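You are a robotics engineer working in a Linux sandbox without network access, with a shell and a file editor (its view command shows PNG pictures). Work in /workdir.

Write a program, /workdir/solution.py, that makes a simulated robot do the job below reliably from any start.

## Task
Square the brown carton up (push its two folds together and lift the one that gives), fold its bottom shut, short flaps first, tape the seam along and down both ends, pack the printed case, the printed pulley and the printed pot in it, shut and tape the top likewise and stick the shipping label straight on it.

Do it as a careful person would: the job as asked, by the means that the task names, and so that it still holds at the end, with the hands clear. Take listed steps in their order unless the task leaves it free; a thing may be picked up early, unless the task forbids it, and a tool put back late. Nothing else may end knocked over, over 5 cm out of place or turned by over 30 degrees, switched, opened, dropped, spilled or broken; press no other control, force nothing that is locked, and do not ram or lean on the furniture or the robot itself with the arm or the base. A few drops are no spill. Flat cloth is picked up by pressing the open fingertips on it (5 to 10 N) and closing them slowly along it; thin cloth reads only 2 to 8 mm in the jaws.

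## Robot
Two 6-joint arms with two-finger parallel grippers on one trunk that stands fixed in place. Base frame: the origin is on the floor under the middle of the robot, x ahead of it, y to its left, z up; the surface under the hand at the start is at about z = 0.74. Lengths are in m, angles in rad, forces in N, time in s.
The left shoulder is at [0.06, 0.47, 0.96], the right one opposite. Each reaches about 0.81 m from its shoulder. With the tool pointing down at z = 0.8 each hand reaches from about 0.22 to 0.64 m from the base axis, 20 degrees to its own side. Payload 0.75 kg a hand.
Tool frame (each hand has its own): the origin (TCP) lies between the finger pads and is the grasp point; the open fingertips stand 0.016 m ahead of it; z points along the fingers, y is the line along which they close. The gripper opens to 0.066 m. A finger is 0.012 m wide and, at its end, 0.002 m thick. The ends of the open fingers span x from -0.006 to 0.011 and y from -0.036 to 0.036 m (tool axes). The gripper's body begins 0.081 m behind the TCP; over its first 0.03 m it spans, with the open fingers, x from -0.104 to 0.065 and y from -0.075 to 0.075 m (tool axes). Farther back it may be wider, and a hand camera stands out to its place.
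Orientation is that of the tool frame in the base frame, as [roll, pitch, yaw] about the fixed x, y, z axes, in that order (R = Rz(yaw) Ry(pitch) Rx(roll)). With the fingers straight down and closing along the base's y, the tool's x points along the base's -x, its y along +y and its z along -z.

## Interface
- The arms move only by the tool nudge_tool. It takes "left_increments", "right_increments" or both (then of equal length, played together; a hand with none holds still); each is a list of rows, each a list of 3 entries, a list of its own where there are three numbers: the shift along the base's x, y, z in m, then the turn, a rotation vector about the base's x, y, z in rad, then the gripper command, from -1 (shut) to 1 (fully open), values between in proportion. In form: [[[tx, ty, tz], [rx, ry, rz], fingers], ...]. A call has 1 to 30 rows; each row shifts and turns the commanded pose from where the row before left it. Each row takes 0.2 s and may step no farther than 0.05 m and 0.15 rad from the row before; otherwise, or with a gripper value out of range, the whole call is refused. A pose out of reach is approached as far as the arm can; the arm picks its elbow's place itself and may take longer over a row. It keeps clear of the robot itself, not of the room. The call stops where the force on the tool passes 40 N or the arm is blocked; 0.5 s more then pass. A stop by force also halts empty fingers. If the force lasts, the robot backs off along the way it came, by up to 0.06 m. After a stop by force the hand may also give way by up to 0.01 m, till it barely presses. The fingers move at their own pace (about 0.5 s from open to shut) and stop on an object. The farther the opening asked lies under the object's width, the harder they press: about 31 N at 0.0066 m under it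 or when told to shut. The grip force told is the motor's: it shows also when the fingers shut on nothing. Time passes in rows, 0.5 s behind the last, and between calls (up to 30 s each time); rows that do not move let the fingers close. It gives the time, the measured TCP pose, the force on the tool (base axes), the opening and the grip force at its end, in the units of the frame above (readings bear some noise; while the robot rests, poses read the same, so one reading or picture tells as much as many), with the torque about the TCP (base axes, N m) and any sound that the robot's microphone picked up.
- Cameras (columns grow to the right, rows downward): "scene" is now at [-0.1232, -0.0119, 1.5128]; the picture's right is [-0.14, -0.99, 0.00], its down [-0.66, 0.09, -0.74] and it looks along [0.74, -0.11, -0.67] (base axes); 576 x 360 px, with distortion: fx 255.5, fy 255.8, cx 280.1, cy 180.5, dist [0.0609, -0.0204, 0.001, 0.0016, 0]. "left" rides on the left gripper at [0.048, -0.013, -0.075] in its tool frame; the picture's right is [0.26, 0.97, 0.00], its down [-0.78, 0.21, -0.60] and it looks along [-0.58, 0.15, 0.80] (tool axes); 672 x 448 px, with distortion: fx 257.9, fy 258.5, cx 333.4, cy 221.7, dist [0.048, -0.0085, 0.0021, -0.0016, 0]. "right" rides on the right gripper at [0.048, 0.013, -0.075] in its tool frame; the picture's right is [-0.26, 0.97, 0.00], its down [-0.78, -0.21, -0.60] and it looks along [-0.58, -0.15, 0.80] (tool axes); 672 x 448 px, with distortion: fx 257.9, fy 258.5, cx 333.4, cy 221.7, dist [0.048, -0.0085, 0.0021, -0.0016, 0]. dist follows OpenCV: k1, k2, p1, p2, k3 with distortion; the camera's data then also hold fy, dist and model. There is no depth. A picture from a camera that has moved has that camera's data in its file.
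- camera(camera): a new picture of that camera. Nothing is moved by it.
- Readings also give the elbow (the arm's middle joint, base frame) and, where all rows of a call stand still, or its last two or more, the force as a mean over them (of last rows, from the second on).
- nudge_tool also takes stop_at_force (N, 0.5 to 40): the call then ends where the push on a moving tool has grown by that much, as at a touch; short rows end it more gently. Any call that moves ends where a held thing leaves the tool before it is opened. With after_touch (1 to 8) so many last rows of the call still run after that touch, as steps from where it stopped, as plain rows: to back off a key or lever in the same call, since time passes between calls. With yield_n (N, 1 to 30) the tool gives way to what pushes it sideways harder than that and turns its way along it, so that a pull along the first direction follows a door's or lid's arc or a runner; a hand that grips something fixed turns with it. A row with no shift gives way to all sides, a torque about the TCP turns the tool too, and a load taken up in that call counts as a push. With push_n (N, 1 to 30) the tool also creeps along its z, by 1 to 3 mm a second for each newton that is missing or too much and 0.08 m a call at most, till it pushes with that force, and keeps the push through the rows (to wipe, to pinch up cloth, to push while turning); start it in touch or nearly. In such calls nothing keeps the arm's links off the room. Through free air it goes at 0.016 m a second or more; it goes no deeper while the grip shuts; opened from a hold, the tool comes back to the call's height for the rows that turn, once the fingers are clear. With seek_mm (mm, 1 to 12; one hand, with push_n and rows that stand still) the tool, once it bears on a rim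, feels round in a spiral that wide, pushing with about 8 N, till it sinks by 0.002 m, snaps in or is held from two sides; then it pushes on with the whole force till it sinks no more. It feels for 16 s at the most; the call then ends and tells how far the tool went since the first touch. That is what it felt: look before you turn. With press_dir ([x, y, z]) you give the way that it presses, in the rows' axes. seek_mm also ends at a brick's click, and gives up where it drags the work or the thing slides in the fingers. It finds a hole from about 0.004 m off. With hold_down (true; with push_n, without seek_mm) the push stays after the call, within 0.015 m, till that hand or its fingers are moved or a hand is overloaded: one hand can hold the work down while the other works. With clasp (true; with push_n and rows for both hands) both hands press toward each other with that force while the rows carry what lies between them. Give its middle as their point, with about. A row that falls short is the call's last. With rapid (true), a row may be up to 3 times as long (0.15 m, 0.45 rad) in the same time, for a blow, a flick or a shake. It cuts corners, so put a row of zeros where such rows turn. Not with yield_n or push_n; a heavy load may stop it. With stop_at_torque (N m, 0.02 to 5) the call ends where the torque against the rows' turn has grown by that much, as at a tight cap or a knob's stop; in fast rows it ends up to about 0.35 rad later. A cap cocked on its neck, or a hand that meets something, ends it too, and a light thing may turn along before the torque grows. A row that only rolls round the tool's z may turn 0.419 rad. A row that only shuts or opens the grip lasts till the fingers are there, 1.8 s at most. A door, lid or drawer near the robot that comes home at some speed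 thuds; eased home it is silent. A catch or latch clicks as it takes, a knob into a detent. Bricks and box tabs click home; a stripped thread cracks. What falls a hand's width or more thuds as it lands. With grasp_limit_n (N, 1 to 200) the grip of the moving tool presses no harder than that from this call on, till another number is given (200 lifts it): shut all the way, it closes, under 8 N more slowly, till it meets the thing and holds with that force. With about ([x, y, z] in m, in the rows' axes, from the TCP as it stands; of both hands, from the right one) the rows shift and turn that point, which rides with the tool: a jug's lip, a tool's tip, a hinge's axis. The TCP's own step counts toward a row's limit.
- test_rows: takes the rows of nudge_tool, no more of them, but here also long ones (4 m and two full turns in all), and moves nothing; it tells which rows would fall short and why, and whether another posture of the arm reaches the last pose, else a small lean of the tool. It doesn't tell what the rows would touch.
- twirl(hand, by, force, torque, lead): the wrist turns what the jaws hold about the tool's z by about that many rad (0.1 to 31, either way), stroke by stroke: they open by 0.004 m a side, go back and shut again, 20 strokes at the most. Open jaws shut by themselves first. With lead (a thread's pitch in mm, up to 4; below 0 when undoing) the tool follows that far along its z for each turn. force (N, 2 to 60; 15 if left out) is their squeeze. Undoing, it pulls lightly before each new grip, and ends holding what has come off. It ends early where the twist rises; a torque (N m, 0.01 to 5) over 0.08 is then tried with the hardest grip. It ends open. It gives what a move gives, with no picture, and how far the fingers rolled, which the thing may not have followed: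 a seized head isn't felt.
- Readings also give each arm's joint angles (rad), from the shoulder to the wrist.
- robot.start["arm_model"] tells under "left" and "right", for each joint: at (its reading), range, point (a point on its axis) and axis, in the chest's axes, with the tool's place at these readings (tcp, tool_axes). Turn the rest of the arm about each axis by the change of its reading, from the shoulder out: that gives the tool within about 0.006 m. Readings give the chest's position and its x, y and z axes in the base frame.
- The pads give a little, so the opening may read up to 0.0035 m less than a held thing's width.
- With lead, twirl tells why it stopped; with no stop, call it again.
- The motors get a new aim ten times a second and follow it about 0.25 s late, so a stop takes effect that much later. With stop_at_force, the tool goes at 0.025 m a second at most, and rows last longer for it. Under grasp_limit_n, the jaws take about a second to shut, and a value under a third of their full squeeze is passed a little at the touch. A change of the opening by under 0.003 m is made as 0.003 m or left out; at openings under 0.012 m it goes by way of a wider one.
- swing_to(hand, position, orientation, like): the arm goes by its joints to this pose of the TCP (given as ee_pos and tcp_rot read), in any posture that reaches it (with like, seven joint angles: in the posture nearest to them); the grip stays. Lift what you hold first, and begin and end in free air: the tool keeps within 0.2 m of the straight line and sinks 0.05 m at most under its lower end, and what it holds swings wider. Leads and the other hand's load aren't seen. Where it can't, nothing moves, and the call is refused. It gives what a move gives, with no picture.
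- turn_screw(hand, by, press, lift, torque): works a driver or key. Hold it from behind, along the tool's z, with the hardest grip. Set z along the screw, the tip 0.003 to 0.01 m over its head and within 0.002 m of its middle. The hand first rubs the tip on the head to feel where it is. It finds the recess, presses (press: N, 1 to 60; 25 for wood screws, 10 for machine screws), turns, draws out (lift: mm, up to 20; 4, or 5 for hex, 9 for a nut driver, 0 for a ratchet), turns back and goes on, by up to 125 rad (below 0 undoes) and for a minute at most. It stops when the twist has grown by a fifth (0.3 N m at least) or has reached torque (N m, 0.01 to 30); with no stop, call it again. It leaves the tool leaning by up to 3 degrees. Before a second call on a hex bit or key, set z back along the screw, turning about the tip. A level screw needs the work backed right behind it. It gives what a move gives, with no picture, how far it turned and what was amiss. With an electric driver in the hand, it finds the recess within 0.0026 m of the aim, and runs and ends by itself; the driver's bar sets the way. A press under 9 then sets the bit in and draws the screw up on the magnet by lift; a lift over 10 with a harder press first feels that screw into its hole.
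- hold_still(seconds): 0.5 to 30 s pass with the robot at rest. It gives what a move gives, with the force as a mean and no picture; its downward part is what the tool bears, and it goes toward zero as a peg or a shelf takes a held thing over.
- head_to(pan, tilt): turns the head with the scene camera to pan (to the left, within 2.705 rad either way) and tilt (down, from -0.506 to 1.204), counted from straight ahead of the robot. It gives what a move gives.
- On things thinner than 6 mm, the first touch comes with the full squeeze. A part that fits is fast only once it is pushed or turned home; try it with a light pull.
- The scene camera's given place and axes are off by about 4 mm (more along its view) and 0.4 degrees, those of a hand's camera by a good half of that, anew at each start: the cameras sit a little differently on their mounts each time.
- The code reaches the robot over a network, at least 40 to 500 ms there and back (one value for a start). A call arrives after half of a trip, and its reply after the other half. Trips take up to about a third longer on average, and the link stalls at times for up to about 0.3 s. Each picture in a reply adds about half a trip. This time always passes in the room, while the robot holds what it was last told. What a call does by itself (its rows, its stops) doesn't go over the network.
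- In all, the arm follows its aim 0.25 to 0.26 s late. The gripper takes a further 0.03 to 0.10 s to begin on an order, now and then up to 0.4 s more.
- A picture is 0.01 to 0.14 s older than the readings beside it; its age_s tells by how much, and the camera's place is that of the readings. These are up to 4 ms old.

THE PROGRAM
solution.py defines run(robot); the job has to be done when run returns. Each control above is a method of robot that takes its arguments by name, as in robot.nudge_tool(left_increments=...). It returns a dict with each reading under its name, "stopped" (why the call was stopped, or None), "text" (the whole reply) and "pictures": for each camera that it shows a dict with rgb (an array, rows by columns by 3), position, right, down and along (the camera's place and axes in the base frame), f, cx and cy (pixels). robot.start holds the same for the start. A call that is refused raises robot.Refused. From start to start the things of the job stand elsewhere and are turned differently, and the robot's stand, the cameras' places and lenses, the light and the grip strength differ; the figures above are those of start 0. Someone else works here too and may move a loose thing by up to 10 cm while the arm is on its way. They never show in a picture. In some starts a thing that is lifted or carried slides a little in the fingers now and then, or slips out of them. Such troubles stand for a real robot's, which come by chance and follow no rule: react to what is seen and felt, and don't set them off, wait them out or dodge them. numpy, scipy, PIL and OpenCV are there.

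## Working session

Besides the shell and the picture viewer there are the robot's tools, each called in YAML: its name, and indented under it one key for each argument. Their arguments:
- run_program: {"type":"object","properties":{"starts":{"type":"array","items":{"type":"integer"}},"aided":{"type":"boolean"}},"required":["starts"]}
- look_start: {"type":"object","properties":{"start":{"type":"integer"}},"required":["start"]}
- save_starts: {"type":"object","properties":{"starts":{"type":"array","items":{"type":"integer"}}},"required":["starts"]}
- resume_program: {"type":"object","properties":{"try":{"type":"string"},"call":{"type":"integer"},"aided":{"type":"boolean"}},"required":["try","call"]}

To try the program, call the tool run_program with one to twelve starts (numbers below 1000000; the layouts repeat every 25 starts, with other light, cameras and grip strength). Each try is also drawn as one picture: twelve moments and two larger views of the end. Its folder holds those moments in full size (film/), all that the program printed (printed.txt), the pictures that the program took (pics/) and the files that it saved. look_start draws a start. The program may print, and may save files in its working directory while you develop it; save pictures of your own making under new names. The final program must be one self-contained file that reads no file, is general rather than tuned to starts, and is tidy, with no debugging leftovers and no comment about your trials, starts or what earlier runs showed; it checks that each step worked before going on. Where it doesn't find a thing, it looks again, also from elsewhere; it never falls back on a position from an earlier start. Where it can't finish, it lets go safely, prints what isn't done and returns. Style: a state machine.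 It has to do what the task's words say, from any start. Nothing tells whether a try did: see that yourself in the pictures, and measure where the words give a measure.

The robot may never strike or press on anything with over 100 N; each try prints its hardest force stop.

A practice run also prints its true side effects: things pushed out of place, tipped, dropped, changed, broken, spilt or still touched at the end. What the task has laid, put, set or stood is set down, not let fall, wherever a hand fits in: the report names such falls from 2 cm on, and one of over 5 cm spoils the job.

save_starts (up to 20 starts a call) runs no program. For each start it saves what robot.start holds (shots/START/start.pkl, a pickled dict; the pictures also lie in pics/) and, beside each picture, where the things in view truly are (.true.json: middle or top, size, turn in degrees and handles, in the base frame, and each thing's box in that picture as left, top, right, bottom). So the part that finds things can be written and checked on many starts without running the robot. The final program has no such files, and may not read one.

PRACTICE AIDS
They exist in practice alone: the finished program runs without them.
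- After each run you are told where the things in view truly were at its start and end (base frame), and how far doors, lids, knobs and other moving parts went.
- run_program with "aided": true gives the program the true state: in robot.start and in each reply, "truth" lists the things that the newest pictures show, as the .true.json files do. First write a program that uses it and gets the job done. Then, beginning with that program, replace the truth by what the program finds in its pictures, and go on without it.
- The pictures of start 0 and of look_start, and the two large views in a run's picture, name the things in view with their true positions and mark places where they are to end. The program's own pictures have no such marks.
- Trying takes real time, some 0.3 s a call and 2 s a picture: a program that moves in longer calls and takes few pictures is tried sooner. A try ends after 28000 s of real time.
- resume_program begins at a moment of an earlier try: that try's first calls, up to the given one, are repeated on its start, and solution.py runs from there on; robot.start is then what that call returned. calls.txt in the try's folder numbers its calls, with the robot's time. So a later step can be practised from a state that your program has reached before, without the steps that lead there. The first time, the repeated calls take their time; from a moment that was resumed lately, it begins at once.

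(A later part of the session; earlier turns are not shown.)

View /tmp/m.png

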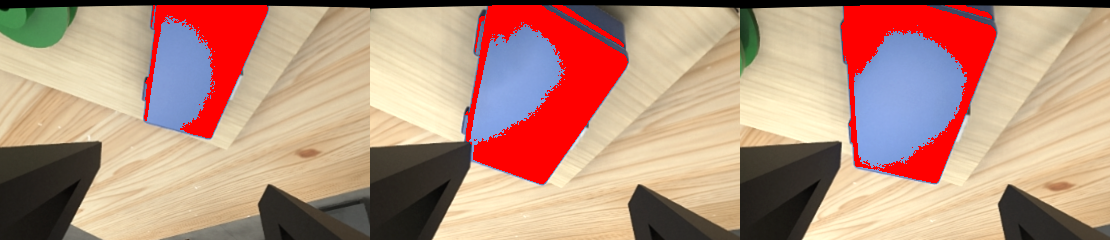

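```bash
cd /workdir; wc -l src/*; cat src/e_things.py
```

```text
    91 src/a_base.py
   343 src/b_arm.py
   137 src/c_view.py
   168 src/d_carton.py
   177 src/e_things.py
    52 src/f_room.py
   341 src/g_paths.py
   877 src/h_job.py
  2186 total


# ---------------------------------------------------------------- the other things

HUES = {"gun": (0, 7, 125), "pulley": (68, 20, 80), "case": (107, 10, 110), "pot": (131, 12, 90)}
PART_SIZES = {"case": (0.081, 0.053, 0.028), "pulley": (0.052, 0.052, 0.03), "pot": (0.054, 0.054, 0.04)}
PART_GIRTH = {"case": (0.001, 0.027), "pulley": (0.001, 0.019), "pot": (0.012, 0.036)}    # heights of full width
PART_FOOT = TABLE + 0.009
LABEL_SIZE, FEEDER_TOP = (0.114, 0.076), TABLE + 0.075
# The tape gun's axes: x toward its nose, z along its roll.
HUB, HANDLE, ROLLER = vec(0.035, 0.008, 0), vec(-0.094, -0.016, 0), vec(0.141, -0.05, 0)


def coloured(view, name):
    hue, spread, saturation = HUES[name]
    return ((np.abs(wrap(view.hsv[..., 0] - float(hue), 180)) <= spread)
            & (view.hsv[..., 1] > saturation) & (view.hsv[..., 2] > 25))


def patches(view, mask, height, least, most):
    """Patches of a mask over the table whose area (m2) is within bounds, the largest first.

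    Each comes as its pixels, laid on the level plane at this height.
    """
    count, labels, stats, _ = cv2.connectedComponentsWithStats(mask.astype(np.uint8))
    found = []
    for k in np.flatnonzero(stats[:, 4] > 15)[1:]:
        pixels = np.argwhere(labels == k)[:, ::-1]
        points = view.on_plane(pixels, height * Z)
        middle = points.mean(0)
        depth = (middle - view.p) @ view.R[:, 2]
        area = len(pixels) * depth ** 3 / view.focal.prod() / norm(middle - view.p)
        if 0.15 < middle[0] < 0.8 and abs(middle[1]) < 0.68 and least < area < most:
            found.append((area, points))
    return [points for _, points in sorted(found, key=lambda f: -f[0])]


def find_part(view, name, foot=PART_FOOT):
    """Middle of the foot of a part that stands at this height, and the bearing of its longer side; or None."""
    mask = cv2.morphologyEx(coloured(view, name).astype(np.float32), cv2.MORPH_CLOSE, np.ones((3, 3)))
    low, high = foot + vec(*PART_GIRTH[name])
    for blob in patches(view, mask > 0, (low + high) / 2, 0.001, 0.008):
        points = grid(blob.mean(0) * LEVEL, X, Y, (0.13, 0.13), 0.001)
        plan = points[np.minimum(view.sample(points + low * Z, mask), view.sample(points + high * Z, mask)) > 0.5]
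        if len(plan) > 600:
            return plan.mean(0) + foot * Z, bearing(np.linalg.eigh(np.cov(plan.T))[1][:, -1])
    return None


def find_gun(view):
    """Middle and bearing of the lying tape gun, from its red hub and handle; or None."""
    red = patches(view, coloured(view, "gun"), TABLE + 0.056, 0.0015, 0.007)
    for hub, handle in itertools.permutations(red, 2):
        long_hub, long_handle = (np.sqrt(np.linalg.eigvalsh(np.cov(p.T))[-1]) for p in (hub, handle))
        hub, handle = hub.mean(0), view.on_plane(view.project(handle.mean(0)), (TABLE + 0.029) * Z)
        if long_hub < 0.026 < long_handle and abs(norm((hub - handle)[:2]) - norm(HUB - HANDLE)) < 0.015:
            yaw = bearing(hub - handle) - bearing(HUB - HANDLE)
            return vec(*((hub + handle - about_z(yaw) @ (HUB + HANDLE)) / 2)[:2], TABLE + 0.029), yaw
    return None


def find_handle(view, yaw):
    """As find_gun, from a near view of the handle alone and its rough bearing."""
    for points in patches(view, coloured(view, "gun"), TABLE + 0.038, 0.0015, 0.005):
        way = np.linalg.eigh(np.cov(points.T))[1][:, -1]
        way *= np.sign(way @ heading(yaw))
        low, high = np.percentile(points @ way, (1, 99))
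        if 0.1 < high - low < 0.15:
            middle = points.mean(0) + ((low + high) / 2 - points.mean(0) @ way) * way
            return vec(*(middle - about_z(bearing(way)) @ HANDLE)[:2], TABLE + 0.029), bearing(way)
    return None


def whiteness(rgb):
    """1 for white paper, 0 for card, wood and whatever is dark."""
    rgb = rgb.astype(np.float32) + 1
    return np.clip((rgb[..., 2] / rgb[..., 0] - 0.72) / 0.12, 0, 1) * np.clip((rgb[..., 0] - 100) / 40, 0, 1)


def best_oblong(view, image, near, reach, yaws, step, fit, slant=np.eye(3)):
    """Where on a level or slanted plane an image best shows the label: place, bearing and score.

    fit(mean, outside, x, y) gives the scores; mean(cells) is the image's mean over these cells,
    which lie so far outside the label's outline, at x along it and y across it.
    """
    points = grid(near, *slant.T[:2], np.broadcast_to(2 * np.array(reach) + 0.18, 2), step)
    plane = view.sample(points, image.astype(np.float32))
    cells = grid(np.zeros(3), X, Y, ((2 * int(0.09 / step) + 0.5) * step,) * 2, step) + step / 4
    found = []
    for yaw in yaws:
        x, y, _ = np.moveaxis(cells @ about_z(yaw), 2, 0)
        scores = fit(lambda part: cv2.filter2D(plane, -1, part / part.sum(), borderType=cv2.BORDER_CONSTANT),
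                     np.maximum(np.abs(x) - LABEL_SIZE[0] / 2, np.abs(y) - LABEL_SIZE[1] / 2), x, y)
        found.append((points.reshape(-1, 3)[scores.argmax()], yaw, float(scores.max())))
    return max(found, key=lambda f: f[2])


def find_feeder(view):
    """The label on its feeder, by the dark rim round its held end. Its bearing points to that end."""
    def fit(mean, outside, x, y):
        rim = (np.abs(outside - 0.01) < 0.007) & (x > -0.02)
        sides = [mean(rim & side) for side in (y > 0.04, y < -0.04, x > 0.06)]
        return np.min(sides, 0) - mean(outside < -0.002)

    return best_oblong(view, (view.dark & view.raw.any(2)) - whiteness(view.rgb), vec(0.55, 0, FEEDER_TOP),
                       (0.2, 0.45), rad(np.arange(-90, 90, 4)), 0.003, fit)


def find_label(view, near, yaw, reach=0.02, swing=10, droop=0):
    """The white label near a place, by its outline."""
    def fit(mean, outside, x, y):
        return mean(np.abs(outside + 0.002) < 0.002) - mean(np.abs(outside - 0.002) < 0.002)

    return best_oblong(view, whiteness(view.rgb), near, reach,
                       yaw + rad(np.arange(-swing, swing + 0.1, 1)), 0.001, fit,
                       turn(heading(yaw + np.pi / 2), rad(droop)))


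def table_limits(view):
    """The x of the table's front edge, and of the white leaflet or wall behind the work."""
    points = grid(vec(0.55, 0, TABLE), X, Y, (0.8, 0.8), 0.004)
    rgb = view.sample(points).astype(np.float32)
    wood = (rgb[..., 0] > 1.2 * rgb[..., 2]) & (rgb[..., 0] > 130)
    white = ndimage.binary_opening(whiteness(rgb) > 0.5, np.ones((1, 30)))
    xs = points[:, 0, 0]
    return xs[(wood.mean(1) > 0.5).argmax()], xs[((white.any(1) & (xs > 0.6)) | (xs > 0.85)).argmax()]


def tint(rgb):
    """How far a colour leans from blue to red: tape more than card."""
    red, _, blue = np.moveaxis(rgb.astype(np.float32) + 4, -1, 0)
    return (red - blue) / (red + blue)


def amber(rgb):
    """1 for tape, 0 for card and for whatever is pale or dark."""
    return np.clip((tint(rgb) - 0.38) / 0.15, 0, 1) * (rgb[..., 1] > 0.4 * rgb[..., 0]) * (rgb[..., 0] > 36)


def tape_on(view, points, across):
    """For each point, how much more the card looks like tape there than to both sides of it."""
    tints = tint(view.sample(points[:, None] + np.arange(-0.06, 0.0601, 0.004)[:, None] * across))
    return np.median(tints[:, 12:19], 1) - np.median(np.hstack([tints[:, :5], tints[:, -5:]]), 1)


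def find_seam(view, carton):
    """The shut carton, put right sideways and in its bearing by the dark line between its flaps, or the tape on it."""
    along, step = np.arange(-0.11, 0.07, 0.003), 0.0005
    rgb = view.sample(carton.lid + along[:, None, None] * carton.u + step * np.arange(-120, 121)[:, None] * carton.n)
    shade = np.log(rgb.astype(np.float32).sum(2) + 20)
    line = np.clip(np.minimum(np.roll(shade, 6, 1), np.roll(shade, -6, 1)) - shade, 0, 0.4)
    tints = ndimage.uniform_filter1d(tint(rgb), 12, axis=1)
    strip = sum(np.clip(np.roll(tints, 40 * way, 1) - np.roll(tints, 53 * way, 1), 0, 0.1) for way in (1, -1))
    marks = line + strip
    score, aside, slope = max(
        (marks[np.arange(len(along)), np.rint(120 + (aside + slope * along) / step).astype(int)].mean(), aside, slope)
        for aside in np.arange(-0.02, 0.0201, step) for slope in np.arange(-0.14, 0.141, 0.005))
    return carton.but(place=carton.centre + aside * carton.n, yaw=carton.yaw + slope), score


def find_roller(view, carton, near, reach):
    """Middle of the roller, seen from ahead, near a place; with `reach`, also at another height.

    Also gives the gun's lean to the left, from the place of the roll over it, and a score.
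    """
    step, row = 0.001, 50
    points = grid(near + 0.06 * Z, Z, carton.n, (0.22, 0.16), step)
    plane = amber(view.sample(points)) * ~carton.hides(points[:, 80] - 0.004 * Z, view.p)[:, None]
    window = np.r_[np.full(6, -1 / 12), np.full(48, 1 / 48), np.full(6, -1 / 12)][None]
    strip = cv2.filter2D(plane, -1, window, borderType=cv2.BORDER_CONSTANT)
    middle = strip[row - 4:row + 25].mean(0).argmax()
    if reach:
        row = 22 + np.cumsum(plane[10:75, max(middle - 12, 0):middle + 12].mean(1) - 0.45).argmin()
        middle = strip[row - 4:row + 25].mean(0).argmax()
    roll = strip[row + 80:row + 130].mean(0).argmax()
    return (near + step * ((row - 50) * Z + (middle - 80.5) * carton.n), (roll - middle) * step / 0.106,
            strip[row - 4:row + 25, middle].mean())
```

```bash
cd /workdir; sed -n 1,420p src/h_job.py
```

```text
# ---------------------------------------------------------------- the job

# Camera place, the point on the table it looks at (y toward the hand's own side), and roll.
SURVEY = (((0.30, 0.38, 1.08), (0.42, 0.36), 0.0), ((0.44, 0.38, 1.05), (0.55, 0.32), -0.3),
          ((0.44, 0.24, 1.08), (0.44, 0.34), 0.8), ((0.48, 0.32, 1.06), (0.50, 0.18), -1.3),
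          ((0.47, 0.17, 1.06), (0.62, 0.08), -0.4), ((0.41, 0.12, 1.06), (0.45, -0.12), -1.3),
          ((0.28, 0.14, 1.07), (0.38, 0.10), 0.1), ((0.30, 0.24, 1.10), (0.55, 0.16), -0.1))


class Job:
    def __init__(self, robot):
        self.body = Body(robot)
        self.room = Room()
        self.carton = self.last_look = None
        self.parts = {}
        self.gun = self.gun_home = self.hold = self.label = None
        self.taped = 0                  # how many of the carton's ends are taped shut
        self.retaped = False            # whether the tape on its upper end had to be laid again
        self.creased = False            # whether the short flaps of its open end are known to stay down
        self.labelled = False           # whether the label has been laid on the lid
        self.bound_for = None           # where the carton was last to go
        self.carries = None             # the name of the part in the left hand
        self.unpacked, self.slot_side = list(SLOTS), 1

    def survey(self):
        body = self.body
        for h in HANDS:
            body.swing(h, body.arms[h].resting())
        body.take(body.robot.head_to(pan=0, tilt=0.85))
        views = []
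        for stops in zip(SURVEY, SURVEY[4:] + SURVEY[:4]):
            body.go(**{h: surveying(h, *stop) for h, stop in zip(HANDS, stops)})
            views += [(h, body.picture(h)) for h in HANDS]
        body.rest()
        scene = body.picture("scene")
        for camera in HANDS + ("scene",):
            body.gains[camera] = balance([view for h, view in views + [("scene", scene)] if h == camera])
        counts = calibrate(body.arms, views)
        rough, strength = find_flat_carton(scene)
        self.carton, fine = locate([view for _, view in views], rough, 0.018, 3)
        R = about_z(self.carton.yaw - rough.yaw)
        body.head = scene.p, scene.R = self.carton.centre + R @ (scene.p - rough.centre), R @ scene.R
        self.last_look = scene
        self.note("survey", counts, strength, fine, self.carton.centre - rough.centre)
        self.room.front, back = table_limits(scene)
        self.room.put("leaflet", vec(back + 0.1, 0, 0), 0, (0.2, 1.2), 1.0)
        self.note_things(scene)
        return "place_flat"

    def note_things(self, scene):
        """Notes where the things stand that the hands and the carton must keep clear of."""
        room = self.room
        self.gun = find_gun(scene) or self.gun
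        if self.gun:
            middle, yaw = self.gun
            room.put("gun handle", middle + about_z(yaw) @ HANDLE, yaw, (0.125, 0.03), TABLE + 0.045)
            room.put("gun roll", middle + about_z(yaw) @ HUB, yaw, (0.1, 0.1), TABLE + 0.058)
            room.put("gun roller", middle + about_z(yaw) @ ROLLER, yaw, (0.04, 0.04), TABLE + 0.058)
        middle, yaw, score = find_feeder(scene)
        self.note("feeder", middle, score, None)
        if score > 0.75:
            self.label = middle, yaw
            room.put("feeder", middle + 0.026 * heading(yaw), yaw, (0.12, 0.12), FEEDER_TOP)
            room.put("label", middle, yaw, LABEL_SIZE, FEEDER_TOP)
        row = [found[0] for found in (find_part(scene, name) for name in PART_SIZES) if found]
        if len(row) == 3 and "board" not in room.boxes:
            room.put("board", np.mean(row, 0), bearing(row[0] - row[2]), (0.3, 0.13), PART_FOOT)
        for name in self.unpacked:
            self.see_part(scene, name)

    def see_part(self, view, name):
        found = find_part(view, name)
        if found and "board" in self.room.boxes and not self.room.covers("board", found[0]):
            found = find_part(view, name, TABLE)
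        if found and self.carton.up > 0 and self.room.beside(self.carton).covers("carton", found[0]):
            return None
        if found:
            self.parts[name] = foot, yaw = found
            self.room.put(name, foot, yaw, PART_SIZES[name], foot[2] + PART_SIZES[name][2])
        return found

    def reach(self, moves, shifts=np.zeros((1, 3)), most=1.0):
        """1 where the arms can follow these (hand, path) pairs with ease, below 0 where not at all."""
        ease = np.full(len(shifts), most)
        for hand, path in moves:
            left = ease > -0.3
            ease[left] = np.minimum(ease[left], self.body.arms[hand].margins(path, shifts[left]).max(0) / 0.2)
        return ease

    def choose_place(self, plan, near, yaws, options=(None,), check=lambda carton: 1):
        """The best place for a piece of work, as near to a given one as is easy: (carton, option, ease)."""
        places = grid(vec(0.44, -0.02, 0), X, Y, (0.24, 0.36), 0.01).reshape(-1, 3)
        found = []
        for yaw, (rank, option) in itertools.product([near.yaw, *rad(yaws)], enumerate(options)):
            carton = near.but(yaw=yaw)
            points, moves = plan(carton, option)
            away = np.vstack([places - near.foot * LEVEL, np.zeros(3)])
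            on_table = (points[:, 0].min() + np.ptp(points[:, 0]) / 4 + away[:, 0] - self.room.front) / 0.03
            ease = np.minimum(self.reach(moves, away, 2.0), on_table)
            away, ease = away[ease > -0.25], ease[ease > -0.25]
            points = np.vstack([points] + [gripper_points(path) for _, path in moves])
            ease = np.minimum(ease, self.room.clearance(points, away) / 0.015)
            way = norm(away, axis=1) + 0.15 * abs(wrap(yaw - near.yaw))
            price = 1.5 * way + 0.55 * (near is self.carton) * (way > 0) + 0.03 * rank - 0.1 * np.clip(ease - 1, 0, 1)
            ease = np.minimum(ease, 1)
            found += [(ease[k], price[k], carton.centre + away[k], yaw, option) for k in np.flatnonzero(ease > -0.4)]
        best, most = None, -np.inf
        for ease, price, place, yaw, option in sorted(found, key=lambda f: f[1] - f[0])[:400]:
            if ease - price > most:
                carton = near.but(place=place, yaw=yaw)
                ease = min(ease, check(carton))
                if ease > -0.4 and ease - price > most:
                    best, most = (carton, option, ease), ease - price
        if not best:
            raise Failed("there is no place for the carton within reach")
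        return best

    def drag_way(self, goal):
        """The places that the carton passes on its way to a goal, and the ease of that way."""
        now = self.carton
        if self.is_at(goal):
            return [], 1
        ways, paths = [], towing_paths if now.up and self.taped <= (now.up > 0) else drag_paths
        for aside in (np.zeros(3), -0.03 * X, 0.04 * Y - 0.02 * X, 0.04 * Y, -0.03 * Y):
            stops = [now.but(place=now.centre + (goal.centre - now.centre) * f + aside * min(1, 4 * f, 4 - 4 * f),
                             yaw=now.yaw + wrap(goal.yaw - now.yaw) * f) for f in np.linspace(0, 1, 9)]
            ease = min(1, self.room.clearance(np.vstack([c.outline() for c in stops[1:]])) / 0.01 + 0.7)
            ways.append((stops, min(ease, *self.reach(paths(stops).items())) if ease > 0 else ease))
            if ways[-1][1] >= 1:
                break
        return strongest(ways)

    def plan_opening(self):
        """A place to open the carton, and how far it may slide there."""
        return self.choose_place(opening, self.carton, np.arange(-125, -80, 6), (0.1, 0.07, 0.13),
                                 lambda flat: self.drag_way(flat)[1])

    def plan_closing(self, near, check):
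        return self.choose_place(closing, near, np.arange(-40, -4, 5), check=check)

    def plan_packing(self, near, check=lambda carton: 1):
        handy = [name for name in self.unpacked if name in self.parts and self.pick_way(name, self.room)[1] > -0.6]
        return self.choose_place(packing, near, np.arange(-65, 0, 10), (1, -1), lambda carton: min(
            [check(carton)] + [self.pick_way(name, self.room.beside(carton))[1] + 0.5 for name in handy]))

    def pick_way(self, name, room):
        """The best way for the left hand to lean at a part, as (direction, degrees), and its ease."""
        place, yaw = self.parts[name]
        if name != "case":
            yaw = bearing(from_shoulder("left", place))
        best = None, -np.inf
        for angle, lean in itertools.product((0, 180) if name == "case" else (0, 30, -30, 60, -60, 90, -90), (25, 15, 35)):
            way, price = (heading(yaw + rad(angle)), lean), abs(lean - 25) / 30
            if 1 - price > best[1]:
                path = picking_path(name, place, *way, self.slot_side)
                ease = min(room.clearance(gripper_points(path), but=(name, "board")) / 0.01,
                           *self.reach([("left", path)]))
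                best = strongest([best, (way, ease - price)])
        return best

    def plan_labelling(self):
        """The way to take the label, as (grasp, pitch), and a place for the carton that suits it."""
        def ease(way, room):
            points = gripper_points(densify(peeling_path(self.label, *way)))
            return min(room.clearance(points, but=("label", "feeder", "leaflet")), points[:, 2].min() - TABLE) / 0.015

        def worth(way):
            free = min(ease(way, self.room), *self.reach([("right", peeling_path(self.label, *way))]))
            stays = min(ease(way, self.room.beside(self.carton)), *self.reach(labelling(self.carton, way[0])[1]))
            return free + 0.4 * max(stays, 0) - 0.01 * way[1] - 0.003 * abs(way[0][0] - 25)

        way = max(itertools.product(itertools.product((15, 25, 35, 45), (1, -1)), (18, 25, 33, 42)), key=worth)
        return way, self.choose_place(
            labelling, self.carton, np.arange(-40, 11, 10), way[:1],
            lambda carton: min(ease(way, self.room.beside(carton)), self.drag_way(carton)[1]))[0]

    def see_carton(self, *guesses, shears=(0,)):
        """Finds the carton, shaped like one of the guesses: near them, else farther off."""
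        views, found = [self.body.picture("scene")], []
        for reach, swing in ((0.035, 10), (0.14, 40)):
            found += [locate(views, guess, reach, swing, shears) for guess in guesses or [self.carton]]
            carton, strength = strongest(found)
            self.note("see", carton, strength)
            if strength > 0.5:
                break
        if strength < 0.34:
            raise Failed("the carton is not to be seen as it should be")
        self.carton, self.last_look, self.bound_for = carton, views[0], None
        return carton

    def check_carton(self):
        """A last look, past the hands, before they close in."""
        alike = likeness(self.last_look, self.body.picture("scene"), self.carton)
        self.note("check", alike)
        if alike < 0.62:
            raise Failed("the carton has been moved")

    def drag(self, goal):
        """Slides the flat or the sealed carton to a place, under the fingertips of both hands."""
        body, stops = self.body, self.drag_way(goal)[0]
        above, on = drag_paths(stops, 0.028), drag_paths(stops, -0.009)
        body.go(grip=dict(left=-1, right=-1), **{h: [shifted(above[h][0], 0.08 * Z)] + on[h] for h in HANDS})
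        body.move(**{h: above[h][0] for h in HANDS})
        body.settle(*HANDS)
        self.check_carton()
        body.move(**{h: on[h][0] for h in HANDS}, step=0.012)
        body.move(**on, step=0.012)
        body.move(**{h: above[h][-1] for h in HANDS})
        body.rest()
        self.see_carton(goal, stops[0])

    def place_flat(self):
        goal, self.slide, ease = self.plan_opening()
        self.note("goal", goal, self.slide, ease)
        if self.is_at(goal):
            return "open_up"
        self.drag(goal)
        return "open_up" if self.is_at(goal, 0.012) else "place_flat"

    def is_at(self, goal, within=1e-6):
        return norm(goal.centre - self.carton.centre) + 0.1 * abs(wrap(goal.yaw - self.carton.yaw)) < within

    def open_up(self):
        """Pushes the folds together, lifts the right one, and goes well past square, for the card springs back."""
        body, arm, u, slide = self.body, self.body.arms["right"], self.carton.u, self.slide
        carton = self.carton.but(place=self.carton.centre - 0.012 * u)
        rise = dict(left=0.0, right=0.0)

        def poses(hand, *stages):
            return [shifted(fold_poses(carton, slide, *stage)[hand], rise[hand] * Z) for stage in stages]

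        def height(hand, stage):
            return (body.where(hand)[0] - poses(hand, stage)[0][0])[2]

        now = carton.shear
        body.go(grip=dict(left=0.2, right=0.2), **dict(opening(carton, slide)[1][:2]))
        body.move(left=poses("left", (now, 0, 0.025)), right=poses("right", (now, 0.04, 0.025)))
        body.settle(*HANDS)
        self.check_carton()
        body.move(left=poses("left", (now, 0, 0.004)), right=poses("right", (now, 0.04)), step=0.006)
        body.touch(*HANDS[:1 + (now < 8)])
        rise["left"] = height("left", (now,))
        feel(self, "touch")
        rise["right"] = height("right", (now,)) + 0.004 if now < 8 else 0
        change = 0.0
        for attempt in range(8):
            for gap in (0.03, 0.022, 0.014, 0.008)[attempt > 0:]:
                body.move(right=poses("right", (now, gap)), step=0.005)
                feel(self, gap, ["right"])
                arm.trim = arm.trim + 0.5 * (arm.goal - arm.q) * (gap > 0.01)
            body.move(right=poses("right", (now, -0.002)), step=0.008)
            feel(self, "in")
            if now > 15:
                break
            body.press(left=5 * u - 2 * Z, right=-11 * u)
            flat = self.span()
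            feel(self, "press")
            body.move(right=poses("right", (10,), (20,)) + [shifted(poses("right", (30,))[0], -slide / 6 * u)],
                      step=0.008, push=dict(right=-9 * u))
            given = flat - self.span()
            feel(self, "given %.4f" % given)
            if 0.006 < given < 0.02:
                break
            # pushed too low, the carton rises flat; too high, the fingers slip over its fold
            body.move(right=poses("right", (7, 0, 0.003)), step=0.012)
            body.move(right=poses("right", (now, 0.025, 0.012)), step=0.012, push=dict(right=0 * u))
            need = 1 if given < 0.006 else -1
            change = need * (0.001 if need * change < 0 else 0.002)
            rise["right"] += change
        else:
            raise Failed("the carton does not give")
        rise["left"] += 0.001
        body.move(left=poses("left", (30,)), right=poses("right", (30,)), push=dict(left=7 * u))
        for shear, force, down in ((45, 7, 1), (65, 5, 1), (85, 4, 3)):
            if shear > now:
                body.move(**{h: poses(h, (shear,)) for h in HANDS}, step=0.007, angle=0.03,
                          push=dict(left=(force + 2) * u, right=-force * u - down * Z))
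                feel(self, shear)
        body.move(left=poses("left", (85, 0.03, 0.015), (85, 0.1, 0.1)), push=dict(left=0 * u))
        feel(self, "away")
        for shear in (100, 115, 125, 135):
            body.move(right=poses("right", (shear,)), step=0.012, push=dict(right=-2 * u - 3 * Z))
            feel(self, shear, ["right"])
        body.move(right=poses("right", (120,), (105,), (90,), (80, 0.01), (80, 0.03, 0.1)), step=0.015,
                  push=dict(right=0 * u))
        feel(self, "off", ["right"])
        body.rest()
        if self.see_carton(opened(carton, slide, 85), shears=(-20, -10, 0, 10)).shear < 68:
            raise Failed("the carton has sprung back")
        return "stand_up"

    def stand_up(self):
        body = self.body
        goal = self.plan_closing(Carton((0.39, -0.06), rad(-20), -1, self.carton.shear),
                                 lambda carton: self.room.clearance(shape(carton)) / 0.015 - 1)[0]
        self.note("goal", goal)
        self.bound_for, path = goal, stand_path(self.carton, goal)
        body.go(grip=dict(left=0.6), left=path)
        body.move(left=path[1])
        body.settle("left")
        self.check_carton()
        body.move(left=path[2], step=0.015)
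        body.grip(left=-1)
        feel(self, body.width("left"), ["left"])
        if body.width("left") < 0.001:
            raise Failed("the flap is not in the fingers")
        for pose in path[3:]:
            body.move(left=pose, step=0.015, angle=0.08)
            feel(self, "lift", ["left"])
        body.grip(left=0)
        self.carton = goal
        self.back_off("left")
        self.see_carton(shears=(-6, 0, 6))
        return "place_open"

    def place_open(self):
        """Tows the standing carton by a flap to where the next piece of work can be done."""
        body = self.body
        packs = self.carton.up > 0 and self.unpacked
        goal, option, ease = (self.plan_packing if packs else self.plan_closing)(
            self.carton, lambda carton: self.drag_way(carton)[1] + 0.5)
        self.slot_side = option or self.slot_side
        stops = self.drag_way(goal)[0]
        self.note("goal", goal, ease)
        if stops:
            path = towing_paths(stops)["left"]
            body.go(grip=dict(left=1), left=[shifted(path[0], 0.075 * Z + 0.03 * self.carton.n)] + path)
            body.move(left=shifted(path[0], 0.045 * Z))
            body.settle("left")
            self.check_carton()
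            body.move(left=path[0], step=0.012)
            body.grip(left=-1)
            if body.width("left") < 0.001:
                raise Failed("the flap is not in the fingers")
            body.move(left=[shifted(pose, 0.003 * Z) for pose in path], step=0.015)
            body.grip(left=0)
            self.carton = goal
            self.back_off("left")
            self.see_carton(shears=(-6, 0, 6))
            if not self.is_at(goal, 0.015):
                return "place_open"
        return "seek_part" if packs else "fold_short"

    def fold_short(self):
        """Folds the short flaps in and pinches them against their walls, so that they stay down."""
        body = self.body
        paths = short_flap_paths(self.carton)
        body.go(grip=dict(left=1, right=1), **paths)
        body.move(**{h: paths[h][1] for h in HANDS})
        body.settle(*HANDS)
        self.check_carton()
        for k in (2, 4, 6):
            body.move(**{h: paths[h][k:k + 2] for h in HANDS}, step=0.012)
            feel(self, k)
        body.grip(left=-1, right=-1)
        feel(self, "%.4f %.4f" % (body.width("left"), body.width("right")))
        self.creased = all(0.005 < body.width(h) < 0.012 for h in HANDS)
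        body.grip(left=1, right=1)
        body.move(**{h: shifted(paths[h][-1], 0.13 * Z) for h in HANDS}, step=0.015)
        if not self.creased:
            raise Failed("a short flap has not gone down")
        body.rest()
        self.see_carton(squared(self.carton).folded(90, 0), shears=(-4, 0, 4))
        return "fold_long"

    def fold_long(self):
        body = self.body
        (_, stop), (_, far), (_, near), (_, both) = long_flap_paths(self.carton)
        body.go(grip=dict(left=-1, right=1), left=far + both, right=stop + near)
        body.move(left=far[1], right=stop[1])
        body.settle(*HANDS)
        self.check_carton()
        body.move(right=stop[2], step=0.012)
        body.move(left=far[2:4], step=0.012)
        feel(self, "far")
        body.move(left=far[4:], step=0.012, push=dict(left=-9 * Z))
        feel(self, "far")
        body.move(right=near[:2])
        body.move(right=near[2], step=0.012, push=dict(left=-12 * Z - 4 * self.carton.n))
        body.move(right=near[3], step=0.012)
        feel(self, "near")
        body.move(right=near[4:6], step=0.012, push=dict(left=-9 * Z, right=-11 * Z))
        feel(self, "near")
        body.move(left=both[0], push=dict(left=0 * Z))
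        body.move(left=both[1], grip=dict(left=1))
        body.move(left=both[2], step=0.012, push=dict(left=-14 * Z))
        feel(self, "both")
        body.move(right=near[6:], push=dict(right=0 * Z))
        body.rest("right")
        feel(self, "held")
        self.carton, score = find_seam(body.picture("left"), self.carton.folded(90, 90))
        self.note("seam", self.carton, score)
        if score < 0.06:
            raise Failed("the long flaps do not meet")
        return "take_gun"

    def take_gun(self):
        body, arm = self.body, self.body.arms["right"]
        self.gun = find_gun(body.picture("scene")) or self.gun
        body.go(grip=dict(right=1), right=gun_path(self.gun))
        self.roll_side = np.sign(arm.goal[5])
        for attempt in range(5):
            found = find_handle(body.picture("right"), self.gun[1])
            self.note("gun", found and found[0] - self.gun[0], found and deg(found[1]), body.robot.T["red tape gun"]["centre"], body.robot.T["red tape gun"]["yaw"], None)
            if not found or norm(found[0] - self.gun[0]) > 0.04:
                raise Failed("the tape gun is not under the hand")
            if attempt and norm((found[0] - self.gun[0])[:2]) < 0.008:
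                break
            self.gun = found
            path = gun_path(self.gun, self.roll_side)
            body.move(right=path[1])
            body.settle("right")
        self.gun_home = self.gun_home or self.gun
        body.move(right=path[2], step=0.012)
        body.grip(right=-1, squeeze=14)
        self.note("gun width", body.width("right"), body.reply["right_grasp_force"], None)
        if not 0.018 < body.width("right") < 0.04:
            raise Failed("the tape gun is not in the fingers")
```

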